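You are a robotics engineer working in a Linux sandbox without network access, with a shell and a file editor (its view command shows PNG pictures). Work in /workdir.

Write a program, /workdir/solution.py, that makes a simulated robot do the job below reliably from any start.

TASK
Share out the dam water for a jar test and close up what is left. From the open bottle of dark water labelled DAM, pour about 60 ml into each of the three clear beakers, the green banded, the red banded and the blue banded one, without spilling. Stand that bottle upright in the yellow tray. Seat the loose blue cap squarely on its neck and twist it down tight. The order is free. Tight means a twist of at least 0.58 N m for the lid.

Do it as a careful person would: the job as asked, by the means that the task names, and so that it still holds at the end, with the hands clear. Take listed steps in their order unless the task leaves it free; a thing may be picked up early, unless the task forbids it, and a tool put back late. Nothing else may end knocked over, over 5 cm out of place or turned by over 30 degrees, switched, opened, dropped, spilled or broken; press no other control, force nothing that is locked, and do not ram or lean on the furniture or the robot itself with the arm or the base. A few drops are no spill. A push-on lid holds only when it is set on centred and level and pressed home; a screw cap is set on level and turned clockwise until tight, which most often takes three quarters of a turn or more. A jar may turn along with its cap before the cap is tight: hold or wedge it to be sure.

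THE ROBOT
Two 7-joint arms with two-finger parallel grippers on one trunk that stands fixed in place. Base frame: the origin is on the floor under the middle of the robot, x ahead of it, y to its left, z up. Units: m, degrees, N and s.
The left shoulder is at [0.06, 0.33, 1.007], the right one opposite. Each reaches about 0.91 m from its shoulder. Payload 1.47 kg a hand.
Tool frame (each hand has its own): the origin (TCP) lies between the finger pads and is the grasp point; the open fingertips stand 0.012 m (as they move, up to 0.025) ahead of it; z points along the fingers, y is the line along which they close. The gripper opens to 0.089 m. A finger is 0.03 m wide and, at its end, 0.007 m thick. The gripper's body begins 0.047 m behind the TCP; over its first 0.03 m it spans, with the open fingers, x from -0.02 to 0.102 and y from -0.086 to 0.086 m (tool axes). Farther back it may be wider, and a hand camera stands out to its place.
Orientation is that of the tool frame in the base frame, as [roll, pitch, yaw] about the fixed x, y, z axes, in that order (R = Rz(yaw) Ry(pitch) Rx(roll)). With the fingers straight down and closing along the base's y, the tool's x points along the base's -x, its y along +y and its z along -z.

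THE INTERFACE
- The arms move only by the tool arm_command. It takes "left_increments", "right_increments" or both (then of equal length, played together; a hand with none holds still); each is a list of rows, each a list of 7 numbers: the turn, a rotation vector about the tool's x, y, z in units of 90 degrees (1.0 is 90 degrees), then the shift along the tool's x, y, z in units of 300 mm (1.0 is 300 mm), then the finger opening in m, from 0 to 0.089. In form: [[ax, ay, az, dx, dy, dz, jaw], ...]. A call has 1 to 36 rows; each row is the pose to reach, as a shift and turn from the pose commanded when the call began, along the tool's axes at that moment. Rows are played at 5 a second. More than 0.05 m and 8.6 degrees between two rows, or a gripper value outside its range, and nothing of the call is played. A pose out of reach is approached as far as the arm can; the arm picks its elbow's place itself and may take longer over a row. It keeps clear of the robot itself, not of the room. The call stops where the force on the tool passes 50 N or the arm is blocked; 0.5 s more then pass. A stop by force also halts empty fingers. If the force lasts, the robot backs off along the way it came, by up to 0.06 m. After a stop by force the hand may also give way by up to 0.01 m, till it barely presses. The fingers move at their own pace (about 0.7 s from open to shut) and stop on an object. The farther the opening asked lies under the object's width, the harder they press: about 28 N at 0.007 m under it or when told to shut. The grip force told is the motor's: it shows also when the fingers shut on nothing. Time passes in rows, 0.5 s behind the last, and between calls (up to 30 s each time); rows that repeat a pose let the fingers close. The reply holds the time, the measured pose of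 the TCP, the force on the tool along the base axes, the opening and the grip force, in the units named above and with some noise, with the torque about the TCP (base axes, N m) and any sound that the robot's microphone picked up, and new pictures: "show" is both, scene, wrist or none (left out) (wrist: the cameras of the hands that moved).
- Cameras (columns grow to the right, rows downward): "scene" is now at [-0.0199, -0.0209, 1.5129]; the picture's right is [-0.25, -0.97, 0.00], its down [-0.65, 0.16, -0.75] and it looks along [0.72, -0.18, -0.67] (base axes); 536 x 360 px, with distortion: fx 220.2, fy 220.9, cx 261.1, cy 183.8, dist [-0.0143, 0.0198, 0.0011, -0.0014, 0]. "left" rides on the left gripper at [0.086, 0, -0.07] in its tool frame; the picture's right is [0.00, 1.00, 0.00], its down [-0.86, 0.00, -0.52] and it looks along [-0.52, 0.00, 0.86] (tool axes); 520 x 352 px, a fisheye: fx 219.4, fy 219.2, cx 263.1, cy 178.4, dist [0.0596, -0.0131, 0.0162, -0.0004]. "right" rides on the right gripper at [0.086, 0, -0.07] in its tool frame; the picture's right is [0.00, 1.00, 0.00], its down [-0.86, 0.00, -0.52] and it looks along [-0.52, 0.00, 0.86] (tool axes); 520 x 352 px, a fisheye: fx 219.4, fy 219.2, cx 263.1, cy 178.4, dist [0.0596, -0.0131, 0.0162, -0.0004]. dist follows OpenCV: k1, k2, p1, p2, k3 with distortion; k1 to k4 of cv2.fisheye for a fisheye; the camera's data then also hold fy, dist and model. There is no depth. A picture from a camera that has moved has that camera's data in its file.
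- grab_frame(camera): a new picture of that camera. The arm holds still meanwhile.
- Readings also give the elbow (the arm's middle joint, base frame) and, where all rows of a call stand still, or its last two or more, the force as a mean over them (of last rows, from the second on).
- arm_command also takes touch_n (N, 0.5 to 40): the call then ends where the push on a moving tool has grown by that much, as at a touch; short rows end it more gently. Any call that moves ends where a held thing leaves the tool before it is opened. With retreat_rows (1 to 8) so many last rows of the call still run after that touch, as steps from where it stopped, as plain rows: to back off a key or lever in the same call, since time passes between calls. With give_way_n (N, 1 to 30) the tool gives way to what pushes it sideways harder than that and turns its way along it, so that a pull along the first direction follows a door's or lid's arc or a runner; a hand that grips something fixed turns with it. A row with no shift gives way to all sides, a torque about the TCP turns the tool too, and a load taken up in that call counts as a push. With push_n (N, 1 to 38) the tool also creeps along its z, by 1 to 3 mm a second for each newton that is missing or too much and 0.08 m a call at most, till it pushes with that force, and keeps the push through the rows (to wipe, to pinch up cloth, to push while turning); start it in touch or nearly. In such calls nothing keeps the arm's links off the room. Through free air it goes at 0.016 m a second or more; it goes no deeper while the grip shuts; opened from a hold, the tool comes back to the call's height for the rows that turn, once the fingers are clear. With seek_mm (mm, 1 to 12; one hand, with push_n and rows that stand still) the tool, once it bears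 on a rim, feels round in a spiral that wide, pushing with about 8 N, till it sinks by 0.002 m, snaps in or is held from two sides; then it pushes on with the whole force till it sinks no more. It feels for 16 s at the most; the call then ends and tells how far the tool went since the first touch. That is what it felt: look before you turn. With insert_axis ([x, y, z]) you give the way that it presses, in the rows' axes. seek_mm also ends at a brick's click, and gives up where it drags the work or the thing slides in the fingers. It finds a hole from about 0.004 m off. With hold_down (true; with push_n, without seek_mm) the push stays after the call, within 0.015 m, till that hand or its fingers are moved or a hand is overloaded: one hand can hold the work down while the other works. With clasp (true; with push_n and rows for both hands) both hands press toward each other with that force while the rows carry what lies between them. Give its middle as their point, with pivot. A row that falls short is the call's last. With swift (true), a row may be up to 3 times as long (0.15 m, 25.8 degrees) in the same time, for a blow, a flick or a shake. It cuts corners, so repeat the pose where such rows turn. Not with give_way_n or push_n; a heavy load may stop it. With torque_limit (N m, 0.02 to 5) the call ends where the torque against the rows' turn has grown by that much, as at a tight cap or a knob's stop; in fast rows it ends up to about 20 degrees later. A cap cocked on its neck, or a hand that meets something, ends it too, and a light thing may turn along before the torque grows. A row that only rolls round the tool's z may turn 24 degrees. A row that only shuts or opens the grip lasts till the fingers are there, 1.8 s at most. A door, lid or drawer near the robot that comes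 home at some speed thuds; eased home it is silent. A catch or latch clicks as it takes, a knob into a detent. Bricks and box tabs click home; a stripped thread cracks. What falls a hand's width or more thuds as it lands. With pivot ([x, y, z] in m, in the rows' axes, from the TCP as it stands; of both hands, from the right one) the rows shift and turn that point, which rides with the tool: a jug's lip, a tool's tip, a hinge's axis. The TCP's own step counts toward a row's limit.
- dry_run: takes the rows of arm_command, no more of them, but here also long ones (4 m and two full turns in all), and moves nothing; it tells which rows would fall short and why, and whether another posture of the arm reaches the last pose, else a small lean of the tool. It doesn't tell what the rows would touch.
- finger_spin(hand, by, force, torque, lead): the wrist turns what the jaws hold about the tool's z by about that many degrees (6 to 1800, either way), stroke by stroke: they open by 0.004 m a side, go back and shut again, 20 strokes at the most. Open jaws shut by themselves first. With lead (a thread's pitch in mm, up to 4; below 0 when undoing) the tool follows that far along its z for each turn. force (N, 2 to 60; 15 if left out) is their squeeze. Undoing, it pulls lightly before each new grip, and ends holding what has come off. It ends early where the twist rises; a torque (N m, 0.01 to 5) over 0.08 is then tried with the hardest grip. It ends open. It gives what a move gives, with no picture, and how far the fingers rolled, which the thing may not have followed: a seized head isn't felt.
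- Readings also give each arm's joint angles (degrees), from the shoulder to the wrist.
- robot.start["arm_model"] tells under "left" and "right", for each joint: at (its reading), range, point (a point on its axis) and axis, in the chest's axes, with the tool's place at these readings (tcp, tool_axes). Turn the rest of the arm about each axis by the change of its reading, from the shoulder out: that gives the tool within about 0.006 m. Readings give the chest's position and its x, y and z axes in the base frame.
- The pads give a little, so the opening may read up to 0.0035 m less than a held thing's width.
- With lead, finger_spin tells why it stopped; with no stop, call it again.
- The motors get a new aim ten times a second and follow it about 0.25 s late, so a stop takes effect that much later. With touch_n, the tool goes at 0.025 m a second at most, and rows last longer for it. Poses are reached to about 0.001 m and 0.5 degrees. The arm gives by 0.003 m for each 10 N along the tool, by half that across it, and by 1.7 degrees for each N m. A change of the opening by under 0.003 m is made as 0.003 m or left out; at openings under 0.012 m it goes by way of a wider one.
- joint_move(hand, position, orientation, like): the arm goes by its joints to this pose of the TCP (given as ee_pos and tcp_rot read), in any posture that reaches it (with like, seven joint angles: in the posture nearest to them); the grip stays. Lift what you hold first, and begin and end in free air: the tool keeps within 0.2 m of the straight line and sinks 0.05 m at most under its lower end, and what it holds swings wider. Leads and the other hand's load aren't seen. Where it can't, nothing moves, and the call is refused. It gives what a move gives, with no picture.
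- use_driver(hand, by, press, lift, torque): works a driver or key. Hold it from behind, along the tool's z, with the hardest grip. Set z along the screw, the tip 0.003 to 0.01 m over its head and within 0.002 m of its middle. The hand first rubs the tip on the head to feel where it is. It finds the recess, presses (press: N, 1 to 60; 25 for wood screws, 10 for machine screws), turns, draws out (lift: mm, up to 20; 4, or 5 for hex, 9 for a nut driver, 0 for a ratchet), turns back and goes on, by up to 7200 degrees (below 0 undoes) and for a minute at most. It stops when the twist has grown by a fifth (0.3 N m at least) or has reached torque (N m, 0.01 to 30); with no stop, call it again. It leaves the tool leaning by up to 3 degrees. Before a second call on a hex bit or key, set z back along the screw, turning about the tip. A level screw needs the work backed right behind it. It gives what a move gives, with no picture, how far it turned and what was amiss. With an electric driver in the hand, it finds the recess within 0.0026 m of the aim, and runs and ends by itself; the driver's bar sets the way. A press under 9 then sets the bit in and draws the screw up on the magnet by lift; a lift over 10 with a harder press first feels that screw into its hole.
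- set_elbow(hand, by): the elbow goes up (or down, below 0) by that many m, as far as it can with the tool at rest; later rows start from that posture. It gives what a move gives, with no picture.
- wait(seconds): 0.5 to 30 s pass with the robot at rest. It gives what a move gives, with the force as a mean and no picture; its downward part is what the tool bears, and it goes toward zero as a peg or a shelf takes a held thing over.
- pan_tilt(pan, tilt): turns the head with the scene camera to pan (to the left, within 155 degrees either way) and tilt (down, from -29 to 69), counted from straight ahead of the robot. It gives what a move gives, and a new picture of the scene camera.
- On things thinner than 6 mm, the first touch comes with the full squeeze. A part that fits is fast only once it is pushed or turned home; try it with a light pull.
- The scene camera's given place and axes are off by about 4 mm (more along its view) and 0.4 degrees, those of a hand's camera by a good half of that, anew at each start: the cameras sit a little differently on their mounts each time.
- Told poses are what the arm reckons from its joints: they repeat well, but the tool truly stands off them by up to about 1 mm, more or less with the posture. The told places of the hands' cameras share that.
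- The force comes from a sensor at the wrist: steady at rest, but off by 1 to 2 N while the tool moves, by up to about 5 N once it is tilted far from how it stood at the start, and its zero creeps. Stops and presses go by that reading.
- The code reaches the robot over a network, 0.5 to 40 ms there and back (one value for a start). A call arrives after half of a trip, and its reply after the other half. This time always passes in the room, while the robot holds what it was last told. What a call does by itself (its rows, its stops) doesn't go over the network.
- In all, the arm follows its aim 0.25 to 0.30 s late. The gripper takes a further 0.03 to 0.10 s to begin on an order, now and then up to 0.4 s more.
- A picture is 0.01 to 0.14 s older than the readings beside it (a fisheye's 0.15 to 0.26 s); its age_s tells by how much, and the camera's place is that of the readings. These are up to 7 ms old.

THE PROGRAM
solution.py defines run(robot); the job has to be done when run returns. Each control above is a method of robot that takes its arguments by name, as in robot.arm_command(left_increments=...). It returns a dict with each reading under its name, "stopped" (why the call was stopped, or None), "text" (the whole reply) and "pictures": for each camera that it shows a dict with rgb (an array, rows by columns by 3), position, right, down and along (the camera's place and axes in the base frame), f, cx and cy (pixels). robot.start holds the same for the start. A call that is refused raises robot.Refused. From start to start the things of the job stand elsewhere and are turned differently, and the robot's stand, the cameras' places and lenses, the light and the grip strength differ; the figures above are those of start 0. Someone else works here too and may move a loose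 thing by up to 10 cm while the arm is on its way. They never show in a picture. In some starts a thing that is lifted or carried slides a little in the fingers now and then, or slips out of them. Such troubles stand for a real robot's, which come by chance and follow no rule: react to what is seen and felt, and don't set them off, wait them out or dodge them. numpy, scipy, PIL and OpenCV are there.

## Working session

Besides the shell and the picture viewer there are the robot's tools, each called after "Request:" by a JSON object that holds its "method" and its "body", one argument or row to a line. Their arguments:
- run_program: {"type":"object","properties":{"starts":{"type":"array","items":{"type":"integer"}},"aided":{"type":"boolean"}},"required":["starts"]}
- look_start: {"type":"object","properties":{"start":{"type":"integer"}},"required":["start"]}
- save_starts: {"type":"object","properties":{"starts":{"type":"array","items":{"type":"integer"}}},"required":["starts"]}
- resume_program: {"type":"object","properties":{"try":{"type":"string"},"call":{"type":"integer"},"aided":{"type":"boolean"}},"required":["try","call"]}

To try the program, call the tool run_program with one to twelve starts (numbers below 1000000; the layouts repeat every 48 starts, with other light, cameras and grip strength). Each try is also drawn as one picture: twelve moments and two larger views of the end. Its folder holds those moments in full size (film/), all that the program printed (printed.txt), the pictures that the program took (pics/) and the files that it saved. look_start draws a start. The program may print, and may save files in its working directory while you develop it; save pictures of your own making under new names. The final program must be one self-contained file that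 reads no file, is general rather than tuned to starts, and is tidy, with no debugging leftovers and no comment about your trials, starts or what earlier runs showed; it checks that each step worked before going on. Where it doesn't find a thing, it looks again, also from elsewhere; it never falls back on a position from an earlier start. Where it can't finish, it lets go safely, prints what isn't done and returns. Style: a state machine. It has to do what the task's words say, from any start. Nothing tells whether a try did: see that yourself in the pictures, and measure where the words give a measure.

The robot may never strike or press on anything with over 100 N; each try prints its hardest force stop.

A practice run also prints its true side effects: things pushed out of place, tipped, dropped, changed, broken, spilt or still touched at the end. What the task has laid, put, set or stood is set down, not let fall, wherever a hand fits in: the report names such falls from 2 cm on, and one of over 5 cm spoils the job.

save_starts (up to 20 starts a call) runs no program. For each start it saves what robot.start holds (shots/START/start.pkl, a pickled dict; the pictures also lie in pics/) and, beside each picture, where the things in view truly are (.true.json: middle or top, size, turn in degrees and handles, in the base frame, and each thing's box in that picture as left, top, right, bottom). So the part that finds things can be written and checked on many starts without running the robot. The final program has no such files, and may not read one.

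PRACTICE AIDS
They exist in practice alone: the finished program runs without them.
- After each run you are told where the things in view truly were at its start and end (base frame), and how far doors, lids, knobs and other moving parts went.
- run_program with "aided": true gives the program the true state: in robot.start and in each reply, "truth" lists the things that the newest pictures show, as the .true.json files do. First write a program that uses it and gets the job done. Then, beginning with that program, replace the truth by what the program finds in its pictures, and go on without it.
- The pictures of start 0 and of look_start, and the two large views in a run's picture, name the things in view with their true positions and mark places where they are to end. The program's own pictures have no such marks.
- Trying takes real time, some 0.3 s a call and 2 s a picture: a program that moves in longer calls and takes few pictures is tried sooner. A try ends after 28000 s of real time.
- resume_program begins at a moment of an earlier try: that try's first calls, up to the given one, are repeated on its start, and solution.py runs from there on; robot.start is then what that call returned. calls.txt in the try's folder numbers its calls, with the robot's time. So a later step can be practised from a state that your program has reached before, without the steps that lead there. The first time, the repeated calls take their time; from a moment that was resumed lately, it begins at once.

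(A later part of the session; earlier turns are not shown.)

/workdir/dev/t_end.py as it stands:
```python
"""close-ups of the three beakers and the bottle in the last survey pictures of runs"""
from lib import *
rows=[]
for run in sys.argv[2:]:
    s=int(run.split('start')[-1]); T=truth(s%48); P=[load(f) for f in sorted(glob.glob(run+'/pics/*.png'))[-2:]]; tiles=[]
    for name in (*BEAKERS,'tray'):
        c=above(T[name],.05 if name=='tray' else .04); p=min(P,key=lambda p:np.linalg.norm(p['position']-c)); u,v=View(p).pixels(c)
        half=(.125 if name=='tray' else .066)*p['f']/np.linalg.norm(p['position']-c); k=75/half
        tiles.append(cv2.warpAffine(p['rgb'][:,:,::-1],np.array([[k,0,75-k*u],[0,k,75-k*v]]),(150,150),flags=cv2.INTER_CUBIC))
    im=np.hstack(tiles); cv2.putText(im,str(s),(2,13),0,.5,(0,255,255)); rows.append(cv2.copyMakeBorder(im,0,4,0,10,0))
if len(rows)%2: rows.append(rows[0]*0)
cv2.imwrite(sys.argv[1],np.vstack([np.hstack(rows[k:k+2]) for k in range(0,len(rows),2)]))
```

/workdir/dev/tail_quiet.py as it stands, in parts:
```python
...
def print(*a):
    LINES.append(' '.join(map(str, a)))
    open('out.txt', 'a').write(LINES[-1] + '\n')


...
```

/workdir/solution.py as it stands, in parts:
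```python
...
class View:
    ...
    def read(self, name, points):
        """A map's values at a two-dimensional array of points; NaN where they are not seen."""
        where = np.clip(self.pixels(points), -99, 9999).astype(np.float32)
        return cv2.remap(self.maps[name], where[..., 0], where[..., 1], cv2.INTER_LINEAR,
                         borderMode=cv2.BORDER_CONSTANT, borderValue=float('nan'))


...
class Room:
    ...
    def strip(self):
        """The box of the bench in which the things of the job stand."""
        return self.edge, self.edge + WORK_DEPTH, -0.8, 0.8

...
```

View /tmp/end.png

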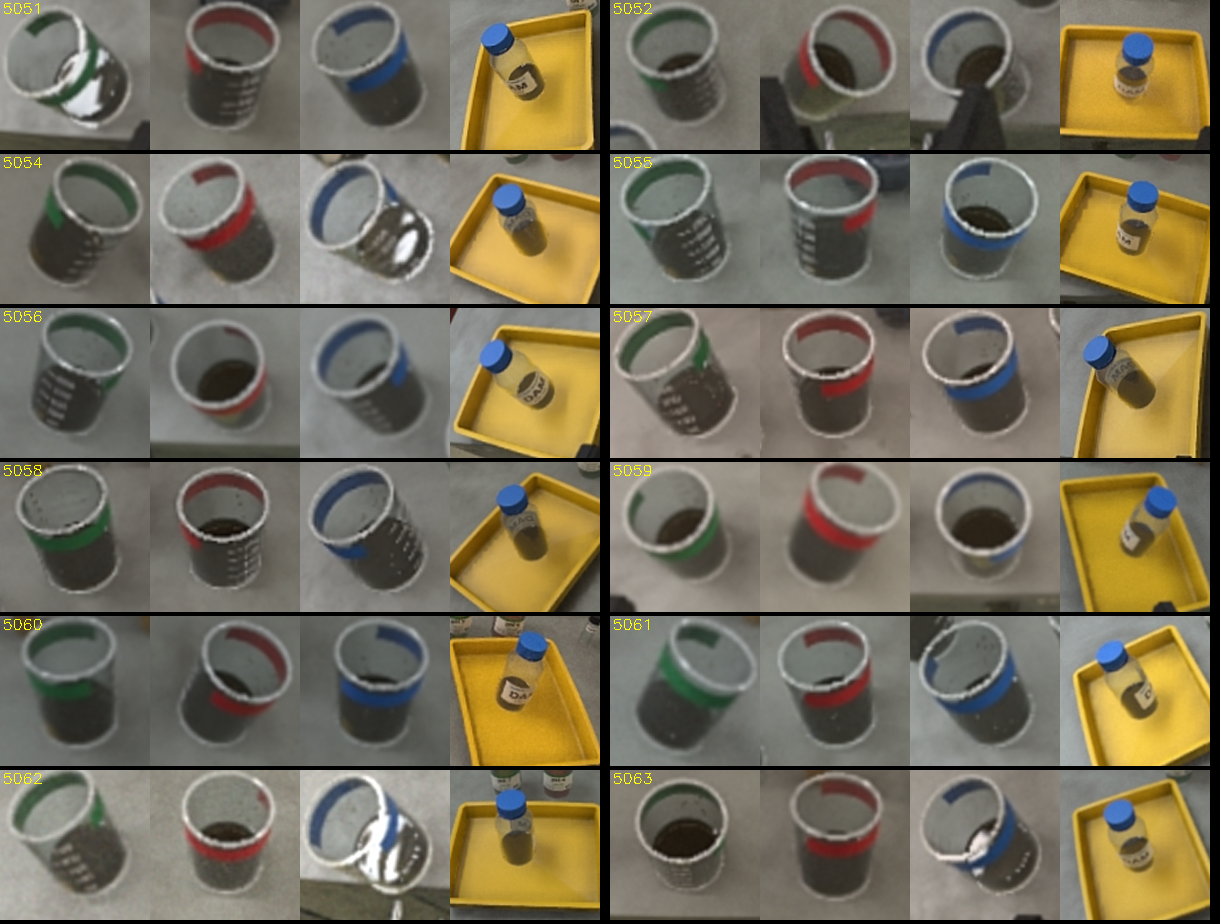

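Request:
{"method": "run_program", "body": {
  "starts": [5064,5065,5066,5067,5068,5069,5070,5071,5072,5073,5074,5075]
}}

```text
start 5064: the program ran to its end; ended at 392 s after 219 calls; force stops 0; side effects: none; picture: runs/070_start5064/film.png
truly, at the start (base frame, m): sample bottle middle [0.776, 0.169, 0.946], turned 175.0 degrees; green banded beaker middle [0.765, 0.054, 0.925], turned 166.0 degrees; red banded beaker middle [0.785, -0.292, 0.925], turned -108.0 degrees; blue banded beaker middle [0.702, -0.106, 0.925], turned -114.0 degrees; yellow fittings tray top [0.709, 0.342, 0.883], turned -1.0 degrees
truly, at the end (base frame, m): sample bottle middle [0.702, 0.347, 0.95], turned -132.0 degrees; green banded beaker middle [0.765, 0.054, 0.925], turned 166.0 degrees; red banded beaker middle [0.785, -0.292, 0.925], turned -108.0 degrees; blue banded beaker middle [0.702, -0.106, 0.925], turned -114.0 degrees; yellow fittings tray top [0.709, 0.342, 0.883], turned -1.0 degrees; lid middle [0.702, 0.347, 1.013], turned -62.0 degrees; fittings tray middle [0.709, 0.342, 0.9], turned -1.0 degrees
truly, parts that move: acidity meter read button slides from 0 (shut) to 3 (open) mm: -0 at the start, -0 to -0 on the way, -0 at the end; acidity meter power button slides from 0 (shut) to 3 (open) mm: -0 at the start, -0 to -0 on the way, -0 at the end; electrode arm slides from 0 (shut) to 90 (open) mm: 0.1 at the start, 0.1 to 0.1 on the way, 0.1 at the end; turbidity meter power button slides from 0 (shut) to 3 (open) mm: -0 at the start, -0 to -0 on the way, -0 at the end; turbidity meter zero button slides from 0 (shut) to 3 (open) mm: -0 at the start, -0 to -0 on the way, -0 at the end; turbidity meter read button slides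 from 0 (shut) to 3 (open) mm: -0 at the start, -0 to -0 on the way, -0 at the end; ball valve handle turns from 0 (shut) to 90 (open) degrees: -0 at the start, -0 to -0 on the way, -0 at the end; pump rollers turns from 0 (shut) to 360 (open) degrees: -0 at the start, -0 to -0 on the way, -0 at the end
survey
take_bottle
pour
  the green beaker has 13 ml
  the green beaker has 45 ml
  the green beaker has 62 ml
pour
set_down
take_bottle
pour
  the red beaker has 36 ml
  the red beaker has 55 ml
  the red beaker has 55 ml
  the red beaker has 58 ml
pour
  the blue beaker has 44 ml
  the blue beaker has 62 ml
pour
set_down
take_cap
steady_bottle
seat_cap
tighten
  the cap bears a twist of 0.67 N m
leave_bottle
take_bottle
stand_in_tray
survey
Done.

start 5065: the program ran to its end; ended at 339 s after 190 calls; force stops 0; side effects: none; picture: runs/070_start5065/film.png
truly, at the start (base frame, m): sample bottle middle [0.736, 0.295, 0.946], turned -91.0 degrees; green banded beaker middle [0.607, 0.035, 0.925], turned 139.0 degrees; red banded beaker middle [0.753, -0.107, 0.925], turned 158.0 degrees; blue banded beaker middle [0.602, 0.178, 0.925], turned 172.0 degrees; yellow fittings tray top [0.69, 0.584, 0.883], turned -102.0 degrees
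truly, at the end (base frame, m): sample bottle middle [0.689, 0.582, 0.95], turned -23.0 degrees; green banded beaker middle [0.607, 0.035, 0.925], turned 139.0 degrees; red banded beaker middle [0.753, -0.107, 0.925], turned 158.0 degrees; blue banded beaker middle [0.602, 0.178, 0.925], turned 172.0 degrees; yellow fittings tray top [0.69, 0.584, 0.883], turned -102.0 degrees; lid middle [0.689, 0.582, 1.013], turned -113.0 degrees
truly, parts that move: acidity meter power button slides from 0 (shut) to 3 (open) mm: -0 at the start, -0 to -0 on the way, -0 at the end; acidity meter read button slides from 0 (shut) to 3 (open) mm: -0 at the start, -0 to -0 on the way, -0 at the end; vials drawer slides from 0 (shut) to 368 (open) mm: 0 at the start, 0 to 0 on the way, 0 at the end; acidity meter cal button slides from 0 (shut) to 3 (open) mm: -0 at the start, -0 to -0 on the way, -0 at the end; electrode arm slides from 0 (shut) to 90 (open) mm: 0.1 at the start, 0.1 to 0.1 on the way, 0.1 at the end; ball valve handle turns from 0 (shut) to 90 (open) degrees: -0 at the start, -0 to -0 on the way, -0 at the end; turbidity meter lid turns from 0 (shut) to 100 (open) degrees: -0 at the start, -0 to -0 on the way, -0 at the end; pump rollers turns from 0 (shut) to 360 (open) degrees: -0 at the start, -0 to -0 on the way, -0 at the end
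survey
take_bottle
pour
  the green beaker has 12 ml
  the green beaker has 44 ml
  the green beaker has 64 ml
pour
  the red beaker has 42 ml
  the red beaker has 54 ml
  the red beaker has 58 ml
pour
  the blue beaker has 46 ml
  the blue beaker has 59 ml
pour
set_down
take_cap
steady_bottle
seat_cap
  the cap has slid by 3 mm
tighten
  the cap bears a twist of 0.66 N m
leave_bottle
take_bottle
  the bottle has slid by 6 mm
stand_in_tray
survey
Done.

start 5066: the program ran to its end; ended at 329 s after 185 calls; force stops 0; side effects: none; picture: runs/070_start5066/film.png
truly, at the start (base frame, m): sample bottle middle [0.709, -0.041, 0.946], turned 143.0 degrees; green banded beaker middle [0.793, -0.194, 0.925], turned -14.0 degrees; red banded beaker middle [0.767, -0.461, 0.925], turned 83.0 degrees; blue banded beaker middle [0.653, -0.207, 0.925], turned -17.0 degrees; yellow fittings tray top [0.69, 0.181, 0.883], turned 87.0 degrees
truly, at the end (base frame, m): sample bottle middle [0.692, 0.18, 0.95], turned 127.0 degrees; green banded beaker middle [0.793, -0.194, 0.925], turned -15.0 degrees; red banded beaker middle [0.767, -0.461, 0.925], turned 83.0 degrees; blue banded beaker middle [0.653, -0.207, 0.925], turned -17.0 degrees; yellow fittings tray top [0.69, 0.181, 0.883], turned 87.0 degrees; lid middle [0.692, 0.18, 1.013], turned -19.0 degrees; fittings tray middle [0.69, 0.181, 0.9], turned 87.0 degrees
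truly, parts that move: ball valve handle turns from 0 (shut) to 90 (open) degrees: -0 at the start, -0 to -0 on the way, -0 at the end; turbidity meter read button slides from 0 (shut) to 3 (open) mm: -0 at the start, -0 to -0 on the way, -0 at the end; elbows drawer slides from 0 (shut) to 368 (open) mm: 0 at the start, 0 to 0 on the way, 0 at the end; pump rollers turns from 0 (shut) to 360 (open) degrees: -0 at the start, -0 to -0 on the way, -0 at the end; turbidity meter zero button slides from 0 (shut) to 3 (open) mm: -0 at the start, -0 to -0 on the way, -0 at the end; tees drawer slides from 0 (shut) to 368 (open) mm: 0 at the start, 0 to 0 on the way, 0 at the end; turbidity meter power button slides from 0 (shut) to 3 (open) mm: -0 at the start, -0 to -0 on the way, -0 at the end
survey
take_bottle
pour
  the red beaker has 11 ml
  the red beaker has 46 ml
  the red beaker has 64 ml
pour
  the green beaker has 42 ml
  the green beaker has 63 ml
pour
  the blue beaker has 36 ml
  the blue beaker has 56 ml
pour
set_down
take_cap
steady_bottle
seat_cap
tighten
  the cap bears a twist of 0.72 N m
leave_bottle
take_bottle
stand_in_tray
survey
Done.

start 5067: the program ran to its end; ended at 443 s after 257 calls; force stops 0; side effects: none; picture: runs/070_start5067/film.png
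truly, at the start (base frame, m): sample bottle middle [0.713, -0.144, 0.946], turned -15.0 degrees; green banded beaker middle [0.605, -0.205, 0.925], turned 4.0 degrees; red banded beaker middle [0.704, -0.47, 0.925], turned -50.0 degrees; blue banded beaker middle [0.59, -0.51, 0.925], turned -40.0 degrees; yellow fittings tray top [0.706, 0.214, 0.883], turned 107.0 degrees
truly, at the end (base frame, m): sample bottle middle [0.708, 0.22, 0.95], turned 71.0 degrees; green banded beaker middle [0.605, -0.205, 0.925], turned 4.0 degrees; red banded beaker middle [0.704, -0.47, 0.925], turned -50.0 degrees; blue banded beaker middle [0.59, -0.51, 0.925], turned -40.0 degrees; yellow fittings tray top [0.706, 0.214, 0.883], turned 107.0 degrees; lid middle [0.708, 0.22, 1.013], turned 36.0 degrees; fittings tray middle [0.706, 0.214, 0.9], turned 107.0 degrees
truly, parts that move: turbidity meter power button slides from 0 (shut) to 3 (open) mm: -0 at the start, -0 to -0 on the way, -0 at the end; turbidity meter zero button slides from 0 (shut) to 3 (open) mm: -0 at the start, -0 to -0 on the way, -0 at the end; ball valve handle turns from 0 (shut) to 90 (open) degrees: -0 at the start, -0 to -0 on the way, -0 at the end; turbidity meter read button slides from 0 (shut) to 3 (open) mm: -0 at the start, -0 to -0 on the way, -0 at the end; elbows drawer slides from 0 (shut) to 368 (open) mm: 0 at the start, 0 to 0 on the way, 0 at the end; pump rollers turns from 0 (shut) to 360 (open) degrees: -0 at the start, -0 to -0 on the way, -0 at the end; dosing pump dose dial turns from 0 (shut) to 120 (open) degrees: -0 at the start, -0 to -0 on the way, -0 at the end; acidity meter read button slides from 0 (shut) to 3 (open) mm: -0 at the start, -0 to -0 on the way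, -0 at the end
survey
take_bottle
pour
  the green beaker has 12 ml
  the green beaker has 48 ml
  the green beaker has 63 ml
pour
set_down
take_bottle
pour
  the blue beaker has 35 ml
  the blue beaker has 57 ml
pour
  the bottle has slid by 4 mm
pour
  the bottle has slid by 7 mm
pour
  the bottle has slid by 3 mm
pour
  the red beaker has 38 ml
  the bottle has slid by 3 mm
pour
  the red beaker has 63 ml
pour
set_down
  the bottle has slid by 5 mm
set_down
take_cap
steady_bottle
seat_cap
  the cap has slid by 6 mm
tighten
  the cap bears a twist of 0.71 N m
leave_bottle
take_bottle
  the bottle has left the right hand
recover
survey
take_bottle
stand_in_tray
  the bottle has slid by 4 mm
stand_in_tray
  the bottle has slid by 6 mm
stand_in_tray
  the bottle has slid by 7 mm
stand_in_tray
survey
Done.

start 5068: the program ran to its end; ended at 323 s after 182 calls; force stops 0; side effects: none; picture: runs/070_start5068/film.png
truly, at the start (base frame, m): sample bottle middle [0.689, -0.149, 0.946], turned 144.0 degrees; green banded beaker middle [0.793, -0.186, 0.925], turned -164.0 degrees; red banded beaker middle [0.708, -0.442, 0.925], turned 104.0 degrees; blue banded beaker middle [0.777, -0.31, 0.925], turned -59.0 degrees; yellow fittings tray top [0.735, 0.176, 0.883], turned 132.0 degrees
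truly, at the end (base frame, m): sample bottle middle [0.735, 0.174, 0.95], turned -150.0 degrees; green banded beaker middle [0.793, -0.186, 0.925], turned -164.0 degrees; red banded beaker middle [0.708, -0.442, 0.925], turned 104.0 degrees; blue banded beaker middle [0.777, -0.31, 0.925], turned -59.0 degrees; yellow fittings tray top [0.735, 0.176, 0.883], turned 132.0 degrees; lid middle [0.735, 0.174, 1.013], turned -174.0 degrees; fittings tray middle [0.735, 0.176, 0.9], turned 132.0 degrees
truly, parts that move: ball valve handle turns from 0 (shut) to 90 (open) degrees: -0 at the start, -0 to -0 on the way, -0 at the end; turbidity meter read button slides from 0 (shut) to 3 (open) mm: -0 at the start, -0 to -0 on the way, -0 at the end; elbows drawer slides from 0 (shut) to 368 (open) mm: 0 at the start, 0 to 0 on the way, 0 at the end; pump rollers turns from 0 (shut) to 360 (open) degrees: -0 at the start, -0 to -0 on the way, -0 at the end; turbidity meter power button slides from 0 (shut) to 3 (open) mm: -0 at the start, -0 to -0 on the way, -0 at the end; acidity meter read button slides from 0 (shut) to 3 (open) mm: -0 at the start, -0 to -0 on the way, -0 at the end; acidity meter power button slides from 0 (shut) to 3 (open) mm: -0 at the start, -0 to -0 on the way, -0 at the end; vials drawer slides from 0 (shut) to 368 (open) mm: 0 at the start, 0 to 0 on the way, 0 at the end
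survey
take_bottle
pour
  the blue beaker has 16 ml
  the blue beaker has 38 ml
  the blue beaker has 57 ml
pour
  the green beaker has 40 ml
  the green beaker has 61 ml
pour
  the red beaker has 40 ml
  the red beaker has 59 ml
pour
set_down
take_cap
steady_bottle
seat_cap
tighten
  the cap bears a twist of 0.66 N m
leave_bottle
take_bottle
stand_in_tray
survey
Done.

start 5069: the program ran to its end; ended at 339 s after 186 calls; force stops 0; side effects: none; picture: runs/070_start5069/film.png
truly, at the start (base frame, m): sample bottle middle [0.768, 0.24, 0.946], turned 132.0 degrees; green banded beaker middle [0.654, 0.036, 0.925], turned 110.0 degrees; red banded beaker middle [0.68, -0.261, 0.925], turned -7.0 degrees; blue banded beaker middle [0.625, -0.129, 0.925], turned -20.0 degrees; yellow fittings tray top [0.642, 0.521, 0.883], turned -90.0 degrees
truly, at the end (base frame, m): sample bottle middle [0.633, 0.547, 0.95], turned 161.0 degrees; green banded beaker middle [0.654, 0.036, 0.925], turned 110.0 degrees; red banded beaker middle [0.68, -0.261, 0.925], turned -7.0 degrees; blue banded beaker middle [0.625, -0.129, 0.925], turned -20.0 degrees; yellow fittings tray top [0.642, 0.521, 0.883], turned -90.0 degrees; lid middle [0.633, 0.547, 1.013], turned 114.0 degrees; fittings tray middle [0.642, 0.521, 0.9], turned -90.0 degrees
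truly, parts that move: turbidity meter power button slides from 0 (shut) to 3 (open) mm: -0 at the start, -0 to -0 on the way, -0 at the end; acidity meter read button slides from 0 (shut) to 3 (open) mm: -0 at the start, -0 to -0 on the way, -0 at the end; acidity meter power button slides from 0 (shut) to 3 (open) mm: -0 at the start, -0 to -0 on the way, -0 at the end; ball valve handle turns from 0 (shut) to 90 (open) degrees: -0 at the start, -0 to -0 on the way, -0 at the end; turbidity meter read button slides from 0 (shut) to 3 (open) mm: -0 at the start, -0 to -0 on the way, -0 at the end; turbidity meter zero button slides from 0 (shut) to 3 (open) mm: -0 at the start, -0 to -0 on the way, -0 at the end; pump rollers turns from 0 (shut) to 360 (open) degrees: -0 at the start, -0 to -0 on the way, -0 at the end; dosing pump dose dial turns from 0 (shut) to 120 (open) degrees: -0 at the start, -0 to -0 on the way, -0 at the end
survey
take_bottle
pour
  the red beaker has 13 ml
  the red beaker has 43 ml
  the red beaker has 62 ml
pour
  the green beaker has 42 ml
  the green beaker has 59 ml
pour
  the blue beaker has 39 ml
  the blue beaker has 60 ml
pour
set_down
take_cap
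steady_bottle
seat_cap
  the cap has slid by 8 mm
tighten
  the cap bears a twist of 0.66 N m
leave_bottle
take_bottle
stand_in_tray
survey
Done.

start 5070: the program ran to its end; ended at 342 s after 198 calls; force stops 0; side effects: none; picture: runs/070_start5070/film.png
truly, at the start (base frame, m): sample bottle middle [0.648, -0.171, 0.946], turned 72.0 degrees; green banded beaker middle [0.766, -0.183, 0.925], turned -70.0 degrees; red banded beaker middle [0.781, -0.331, 0.925], turned 12.0 degrees; blue banded beaker middle [0.63, -0.413, 0.925], turned -160.0 degrees; yellow fittings tray top [0.666, 0.219, 0.883], turned 130.0 degrees; lid middle [0.63, -0.071, 0.888], turned 0.0 degrees
truly, at the end (base frame, m): sample bottle middle [0.664, 0.215, 0.95], turned 84.0 degrees; green banded beaker middle [0.766, -0.183, 0.925], turned -70.0 degrees; red banded beaker middle [0.781, -0.331, 0.925], turned 12.0 degrees; blue banded beaker middle [0.63, -0.413, 0.925], turned -160.0 degrees; yellow fittings tray top [0.666, 0.219, 0.883], turned 131.0 degrees; lid middle [0.664, 0.215, 1.013], turned 141.0 degrees; fittings tray middle [0.666, 0.219, 0.9], turned 131.0 degrees; lid middle [0.9, 0.189, 1.008], turned -90.0 degrees; lid middle [0.9, 0.084, 1.008], turned -90.0 degrees
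truly, parts that move: ball valve handle turns from 0 (shut) to 90 (open) degrees: -0 at the start, -0 to -0 on the way, -0 at the end; elbows drawer slides from 0 (shut) to 368 (open) mm: 0 at the start, 0 to 0 on the way, 0 at the end; pump rollers turns from 0 (shut) to 360 (open) degrees: -0 at the start, -0 to -0 on the way, -0 at the end; dosing pump dose dial turns from 0 (shut) to 120 (open) degrees: -0 at the start, -0 to -0 on the way, -0 at the end; turbidity meter read button slides from 0 (shut) to 3 (open) mm: -0 at the start, -0 to -0 on the way, -0 at the end; turbidity meter zero button slides from 0 (shut) to 3 (open) mm: -0 at the start, -0 to -0 on the way, -0 at the end; turbidity meter power button slides from 0 (shut) to 3 (open) mm: -0 at the start, -0 to -0 on the way, -0 at the end; acidity meter read button slides from 0 (shut) to 3 (open) mm: -0 at the start, -0 to -0 on the way, -0 at the end
survey
take_bottle
pour
  the red beaker has 11 ml
  the red beaker has 47 ml
  the red beaker has 58 ml
pour
  the green beaker has 35 ml
  the green beaker has 52 ml
  the green beaker has 62 ml
pour
  the blue beaker has 39 ml
  the blue beaker has 56 ml
  the blue beaker has 59 ml
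pour
set_down
take_cap
steady_bottle
seat_cap
tighten
  the cap bears a twist of 0.69 N m
leave_bottle
take_bottle
stand_in_tray
survey
Done.

start 5071: the program ran to its end; ended at 349 s after 194 calls; force stops 0; side effects: none; picture: runs/070_start5071/film.png
truly, at the start (base frame, m): sample bottle middle [0.591, 0.375, 0.946], turned -135.0 degrees; green banded beaker middle [0.785, 0.047, 0.925], turned 48.0 degrees; red banded beaker middle [0.667, -0.3, 0.925], turned -144.0 degrees; blue banded beaker middle [0.659, 0.063, 0.925], turned -2.0 degrees; yellow fittings tray top [0.696, 0.603, 0.883], turned -162.0 degrees
truly, at the end (base frame, m): sample bottle middle [0.697, 0.61, 0.95], turned -155.0 degrees; green banded beaker middle [0.785, 0.047, 0.925], turned 49.0 degrees; red banded beaker middle [0.667, -0.3, 0.925], turned -144.0 degrees; blue banded beaker middle [0.659, 0.063, 0.925], turned -2.0 degrees; yellow fittings tray top [0.696, 0.603, 0.883], turned -162.0 degrees; lid middle [0.697, 0.61, 1.013], turned 93.0 degrees
truly, parts that move: vials drawer slides from 0 (shut) to 368 (open) mm: 0 at the start, 0 to 0 on the way, 0 at the end; ball valve handle turns from 0 (shut) to 90 (open) degrees: -0 at the start, -0 to -0 on the way, -0 at the end; elbows drawer slides from 0 (shut) to 368 (open) mm: 0 at the start, 0 to 0 on the way, 0 at the end; pump rollers turns from 0 (shut) to 360 (open) degrees: -0 at the start, -0 to -0 on the way, -0 at the end; dosing pump dose dial turns from 0 (shut) to 120 (open) degrees: -0 at the start, -0 to -0 on the way, -0 at the end; turbidity meter lid turns from 0 (shut) to 100 (open) degrees: -0 at the start, -0 to -0 on the way, -0 at the end; turbidity meter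 read button slides from 0 (shut) to 3 (open) mm: -0 at the start, -0 to -0 on the way, -0 at the end; turbidity meter zero button slides from 0 (shut) to 3 (open) mm: -0 at the start, -0 to -0 on the way, -0 at the end
survey
take_bottle
pour
  the red beaker has 10 ml
  the red beaker has 45 ml
  the red beaker has 64 ml
pour
  the green beaker has 38 ml
  the green beaker has 58 ml
pour
  the blue beaker has 44 ml
  the blue beaker has 60 ml
pour
set_down
take_cap
steady_bottle
seat_cap
tighten
  the cap bears a twist of 0.85 N m
leave_bottle
take_bottle
stand_in_tray
survey
Done.

start 5072: the program ran to its end; ended at 323 s after 182 calls; force stops 0; side effects: none; picture: runs/070_start5072/film.png
truly, at the start (base frame, m): sample bottle middle [0.769, 0.24, 0.946], turned 1.0 degrees; green banded beaker middle [0.728, 0.066, 0.925], turned -19.0 degrees; red banded beaker middle [0.671, -0.079, 0.925], turned -8.0 degrees; blue banded beaker middle [0.595, 0.102, 0.925], turned 101.0 degrees; yellow fittings tray top [0.682, 0.46, 0.883], turned 161.0 degrees
truly, at the end (base frame, m): sample bottle middle [0.686, 0.472, 0.95], turned 65.0 degrees; green banded beaker middle [0.728, 0.066, 0.925], turned -19.0 degrees; red banded beaker middle [0.671, -0.079, 0.925], turned -8.0 degrees; blue banded beaker middle [0.595, 0.102, 0.925], turned 101.0 degrees; yellow fittings tray top [0.682, 0.46, 0.883], turned 161.0 degrees; lid middle [0.686, 0.472, 1.013], turned -119.0 degrees; fittings tray middle [0.682, 0.46, 0.9], turned 161.0 degrees
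truly, parts that move: acidity meter read button slides from 0 (shut) to 3 (open) mm: -0 at the start, -0 to -0 on the way, -0 at the end; turbidity meter power button slides from 0 (shut) to 3 (open) mm: -0 at the start, -0 to -0 on the way, -0 at the end; electrode arm slides from 0 (shut) to 90 (open) mm: 0.1 at the start, 0.1 to 0.1 on the way, 0.1 at the end; acidity meter power button slides from 0 (shut) to 3 (open) mm: -0 at the start, -0 to -0 on the way, -0 at the end; turbidity meter zero button slides from 0 (shut) to 3 (open) mm: -0 at the start, -0 to -0 on the way, -0 at the end; ball valve handle turns from 0 (shut) to 90 (open) degrees: -0 at the start, -0 to -0 on the way, -0 at the end; vials drawer slides from 0 (shut) to 368 (open) mm: 0 at the start, 0 to 0 on the way, 0 at the end; left glassware cupboard door turns from 0 (shut) to 100 (open) degrees: 0 at the start, 0 to 0 on the way, 0 at the end
survey
take_bottle
pour
  the green beaker has 18 ml
  the green beaker has 47 ml
  the green beaker has 61 ml
pour
  the red beaker has 37 ml
  the red beaker has 59 ml
pour
  the blue beaker has 41 ml
  the blue beaker has 61 ml
pour
set_down
take_cap
steady_bottle
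seat_cap
tighten
  the cap bears a twist of 0.70 N m
leave_bottle
take_bottle
stand_in_tray
survey
Done.

start 5073: the program ran to its end; ended at 388 s after 216 calls; force stops 0; side effects: none; picture: runs/070_start5073/film.png
truly, at the start (base frame, m): sample bottle middle [0.831, 0.179, 0.946], turned 138.0 degrees; green banded beaker middle [0.829, 0.045, 0.925], turned -86.0 degrees; red banded beaker middle [0.808, -0.275, 0.925], turned -74.0 degrees; blue banded beaker middle [0.731, -0.169, 0.925], turned -117.0 degrees; yellow fittings tray top [0.762, 0.472, 0.883], turned 103.0 degrees
truly, at the end (base frame, m): sample bottle middle [0.765, 0.474, 0.95], turned 139.0 degrees; green banded beaker middle [0.829, 0.045, 0.925], turned -86.0 degrees; red banded beaker middle [0.808, -0.275, 0.925], turned -74.0 degrees; blue banded beaker middle [0.731, -0.169, 0.925], turned -117.0 degrees; yellow fittings tray top [0.762, 0.472, 0.883], turned 103.0 degrees; lid middle [0.765, 0.474, 1.013], turned -177.0 degrees
truly, parts that move: acidity meter read button slides from 0 (shut) to 3 (open) mm: -0 at the start, -0 to -0 on the way, -0 at the end; electrode arm slides from 0 (shut) to 90 (open) mm: 0.1 at the start, 0.1 to 0.1 on the way, 0.1 at the end; turbidity meter power button slides from 0 (shut) to 3 (open) mm: -0 at the start, -0 to -0 on the way, -0 at the end; turbidity meter zero button slides from 0 (shut) to 3 (open) mm: -0 at the start, -0 to -0 on the way, -0 at the end; turbidity meter read button slides from 0 (shut) to 3 (open) mm: -0 at the start, -0 to -0 on the way, -0 at the end; ball valve handle turns from 0 (shut) to 90 (open) degrees: -0 at the start, -0 to -0 on the way, -0 at the end; elbows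 drawer slides from 0 (shut) to 368 (open) mm: 0 at the start, 0 to 0 on the way, 0 at the end; pump rollers turns from 0 (shut) to 360 (open) degrees: -0 at the start, -0 to -0 on the way, -0 at the end
survey
take_bottle
pour
  the green beaker has 14 ml
  the green beaker has 40 ml
  the green beaker has 58 ml
pour
set_down
take_bottle
pour
  the red beaker has 43 ml
  the red beaker has 56 ml
  the red beaker has 61 ml
pour
  the blue beaker has 38 ml
  the blue beaker has 58 ml
pour
set_down
take_cap
steady_bottle
seat_cap
tighten
  the cap bears a twist of 0.86 N m
leave_bottle
take_bottle
stand_in_tray
survey
Done.

start 5074: the program ran to its end; ended at 342 s after 189 calls; force stops 0; side effects: none; picture: runs/070_start5074/film.png
truly, at the start (base frame, m): sample bottle middle [0.785, -0.002, 0.946], turned -155.0 degrees; green banded beaker middle [0.802, -0.247, 0.925], turned 173.0 degrees; red banded beaker middle [0.698, -0.504, 0.925], turned -117.0 degrees; blue banded beaker middle [0.828, -0.365, 0.925], turned -20.0 degrees; yellow fittings tray top [0.704, 0.232, 0.883], turned -89.0 degrees
truly, at the end (base frame, m): sample bottle middle [0.696, 0.225, 0.95], turned -83.0 degrees; green banded beaker middle [0.802, -0.247, 0.925], turned 173.0 degrees; red banded beaker middle [0.698, -0.504, 0.925], turned -117.0 degrees; blue banded beaker middle [0.828, -0.365, 0.925], turned -19.0 degrees; yellow fittings tray top [0.704, 0.232, 0.883], turned -89.0 degrees; lid middle [0.696, 0.225, 1.013], turned -79.0 degrees; fittings tray middle [0.704, 0.232, 0.9], turned -89.0 degrees
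truly, parts that move: ball valve handle turns from 0 (shut) to 90 (open) degrees: -0 at the start, -0 to -0 on the way, -0 at the end; turbidity meter zero button slides from 0 (shut) to 3 (open) mm: -0 at the start, -0 to -0 on the way, -0 at the end; turbidity meter power button slides from 0 (shut) to 3 (open) mm: -0 at the start, -0 to -0 on the way, -0 at the end; pump rollers turns from 0 (shut) to 360 (open) degrees: -0 at the start, -0 to -0 on the way, -0 at the end; dosing pump dose dial turns from 0 (shut) to 120 (open) degrees: -0 at the start, -0 to -0 on the way, -0 at the end; elbows drawer slides from 0 (shut) to 368 (open) mm: 0 at the start, 0 to 0 on the way, 0 at the end; turbidity meter read button slides from 0 (shut) to 3 (open) mm: -0 at the start, -0 to -0 on the way, -0 at the end; vials drawer slides from 0 (shut) to 368 (open) mm: 0 at the start, 0 to 0 on the way, 0 at the end
survey
take_bottle
pour
  the blue beaker has 11 ml
  the blue beaker has 45 ml
  the blue beaker has 58 ml
pour
  the green beaker has 41 ml
  the green beaker has 63 ml
pour
  the bottle has slid by 3 mm
pour
  the red beaker has 40 ml
  the red beaker has 61 ml
pour
set_down
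take_cap
steady_bottle
seat_cap
tighten
  the cap bears a twist of 0.83 N m
leave_bottle
take_bottle
stand_in_tray
survey
Done.

start 5075: the program ran to its end; ended at 333 s after 187 calls; force stops 0; side effects: none; picture: runs/070_start5075/film.png
truly, at the start (base frame, m): sample bottle middle [0.746, -0.176, 0.946], turned -106.0 degrees; green banded beaker middle [0.753, -0.411, 0.925], turned 31.0 degrees; red banded beaker middle [0.625, -0.412, 0.925], turned 30.0 degrees; blue banded beaker middle [0.599, -0.259, 0.925], turned -105.0 degrees; yellow fittings tray top [0.664, 0.258, 0.883], turned 169.0 degrees; lid middle [0.63, -0.104, 0.888], turned 0.0 degrees
truly, at the end (base frame, m): sample bottle middle [0.66, 0.268, 0.95], turned -32.0 degrees; green banded beaker middle [0.753, -0.411, 0.925], turned 31.0 degrees; red banded beaker middle [0.625, -0.412, 0.925], turned 29.0 degrees; blue banded beaker middle [0.599, -0.259, 0.925], turned -105.0 degrees; yellow fittings tray top [0.664, 0.258, 0.883], turned 169.0 degrees; lid middle [0.66, 0.268, 1.013], turned 155.0 degrees; fittings tray middle [0.664, 0.258, 0.9], turned 169.0 degrees
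truly, parts that move: ball valve handle turns from 0 (shut) to 90 (open) degrees: -0 at the start, -0 to -0 on the way, -0 at the end; turbidity meter read button slides from 0 (shut) to 3 (open) mm: -0 at the start, -0 to -0 on the way, -0 at the end; turbidity meter zero button slides from 0 (shut) to 3 (open) mm: -0 at the start, -0 to -0 on the way, -0 at the end; elbows drawer slides from 0 (shut) to 368 (open) mm: 0 at the start, 0 to 0 on the way, 0 at the end; pump rollers turns from 0 (shut) to 360 (open) degrees: -0 at the start, -0 to -0 on the way, -0 at the end; dosing pump dose dial turns from 0 (shut) to 120 (open) degrees: -0 at the start, -0 to -0 on the way, -0 at the end; acidity meter read button slides from 0 (shut) to 3 (open) mm: -0 at the start, -0 to -0 on the way, -0 at the end; vials drawer slides from 0 (shut) to 368 (open) mm: 0 at the start, 0 to 0 on the way, 0 at the end
survey
take_bottle
pour
  the red beaker has 12 ml
  the red beaker has 38 ml
  the red beaker has 58 ml
pour
  the green beaker has 42 ml
  the green beaker has 60 ml
pour
  the blue beaker has 43 ml
  the blue beaker has 57 ml
pour
set_down
take_cap
steady_bottle
seat_cap
  the cap has slid by 4 mm
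tighten
  the cap bears a twist of 0.69 N m
leave_bottle
take_bottle
stand_in_tray
  the bottle has slid by 2 mm
stand_in_tray
survey
Done.
```

```bash
cd /workdir/dev; python3 t_end.py /tmp/end.png ../runs/070_start*; cd ..; cmp solution.py dev/clean_v11.py && echo "solution.py is the tested version"; python3 - <<'EOF'
import glob,re
fin=[];tw=[];sl=[];out=[];done=0
ds=sorted(glob.glob('runs/06[7-9]_start*')+glob.glob('runs/070_start*'))
for d in ds:
    t=open(d+'/printed.txt').read(); done+=t.strip().endswith('Done.')
    last=dict(re.findall(r'the (\w+) beaker has (\d+) ml',t)); assert len(last)==3
    fin+=map(int,last.values()); tw.append(float(re.findall(r'twist of ([\d.]+)',t)[-1]))
    s=[int(x) for x in re.findall(r'has slid by (\d+) mm',t)]
    if s: sl.append(max(s))
    if 'has left the' in t: out.append(d)
print(len(ds),done,len({int(d.split('start')[1])%48 for d in ds}),'ml',min(fin),max(fin),'twist',min(tw),max(tw),'slides',len(sl),max(sl),out)
EOF
grep -n "open(\|truth\|pickle\|imwrite\|\.save\|TODO\|debug" solution.py; grep -nE "#.*\b(start [0-9]|trial|run [0-9]|earlier)" solution.py
```

```text
solution.py is the tested version
48 48 48 ml 56 68 twist 0.65 0.89 slides 21 43 ['runs/067_start5037', 'runs/070_start5067']
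```

View /tmp/end.png

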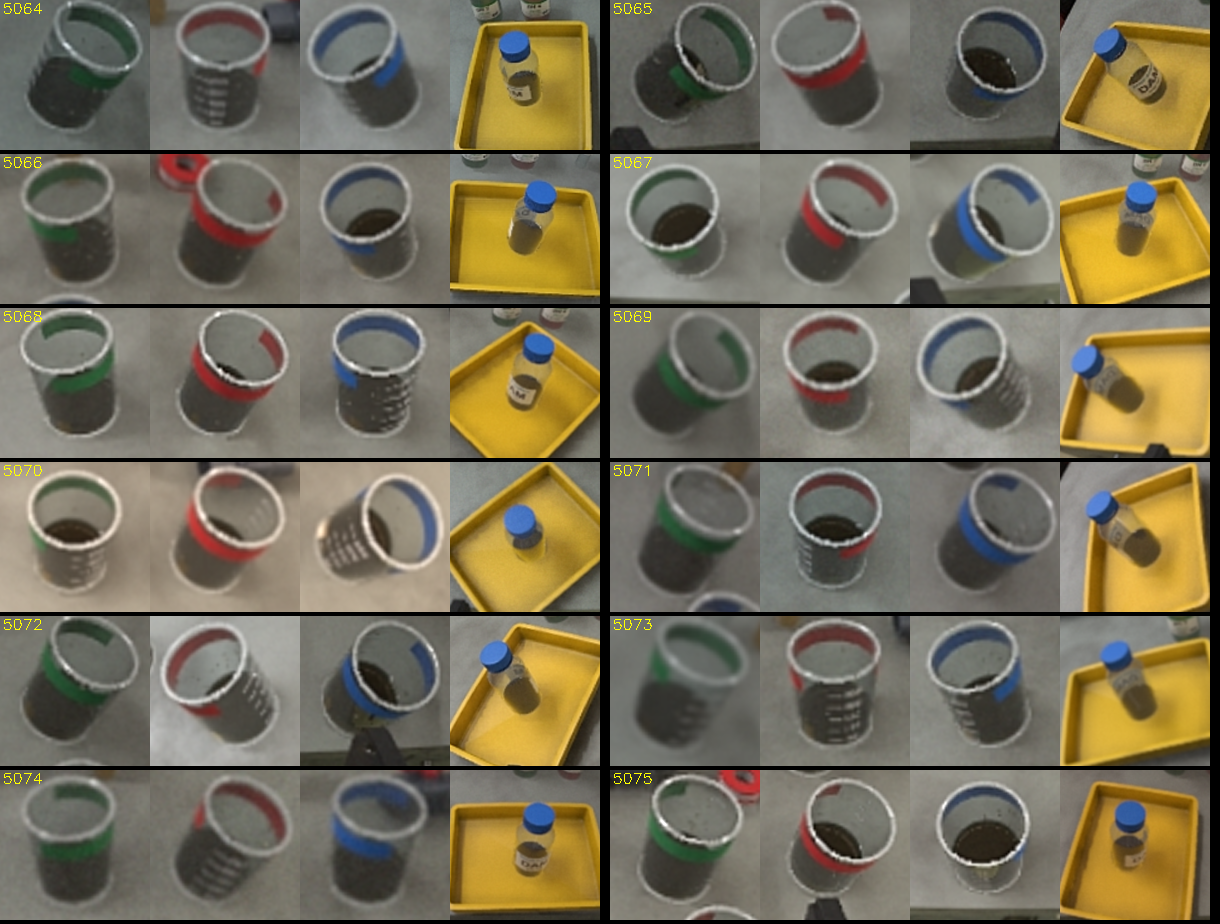

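View /workdir/runs/070_start5067/film.png

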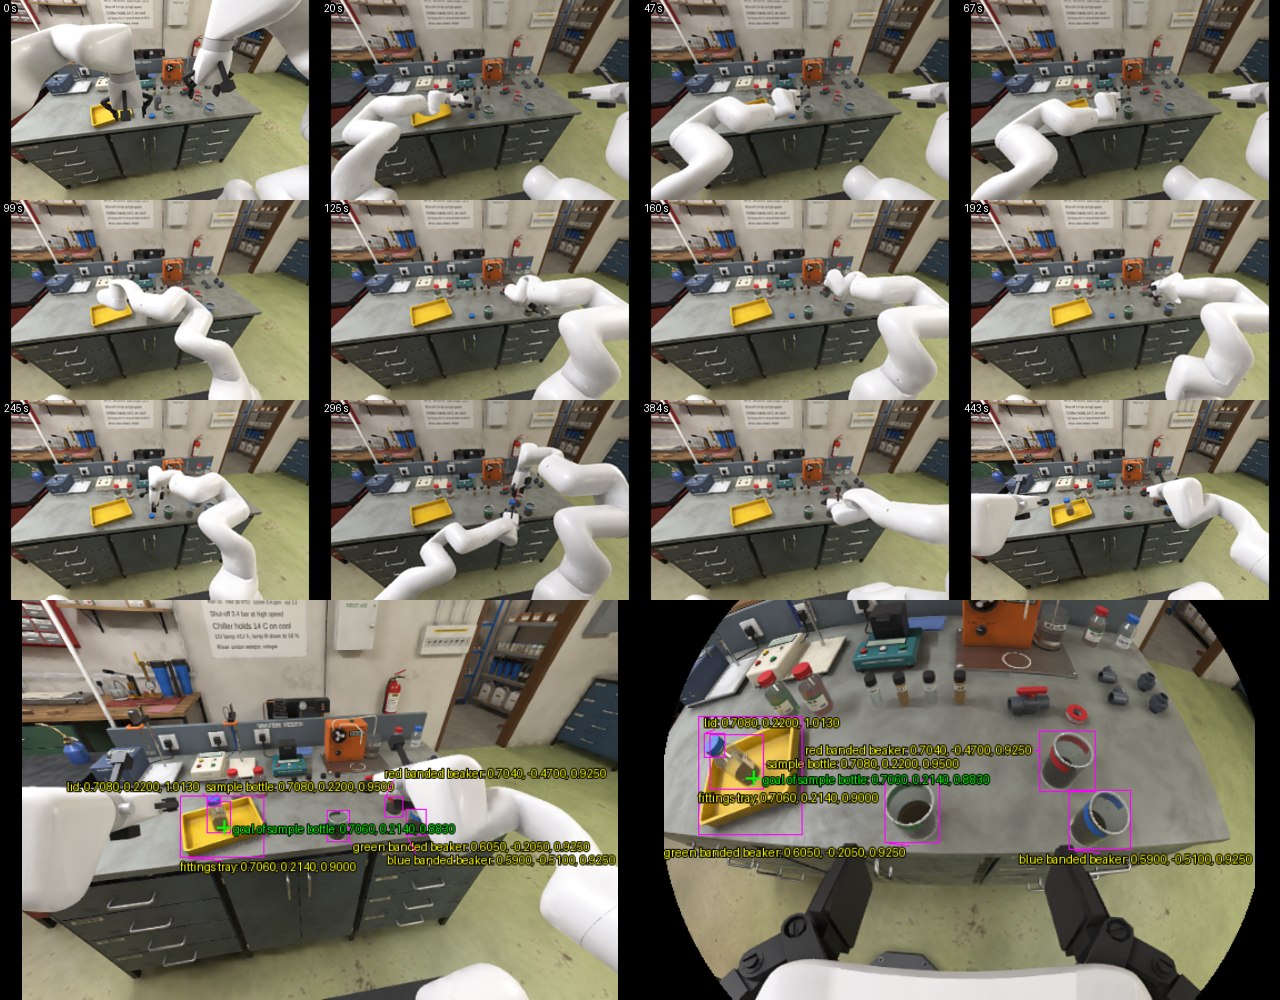

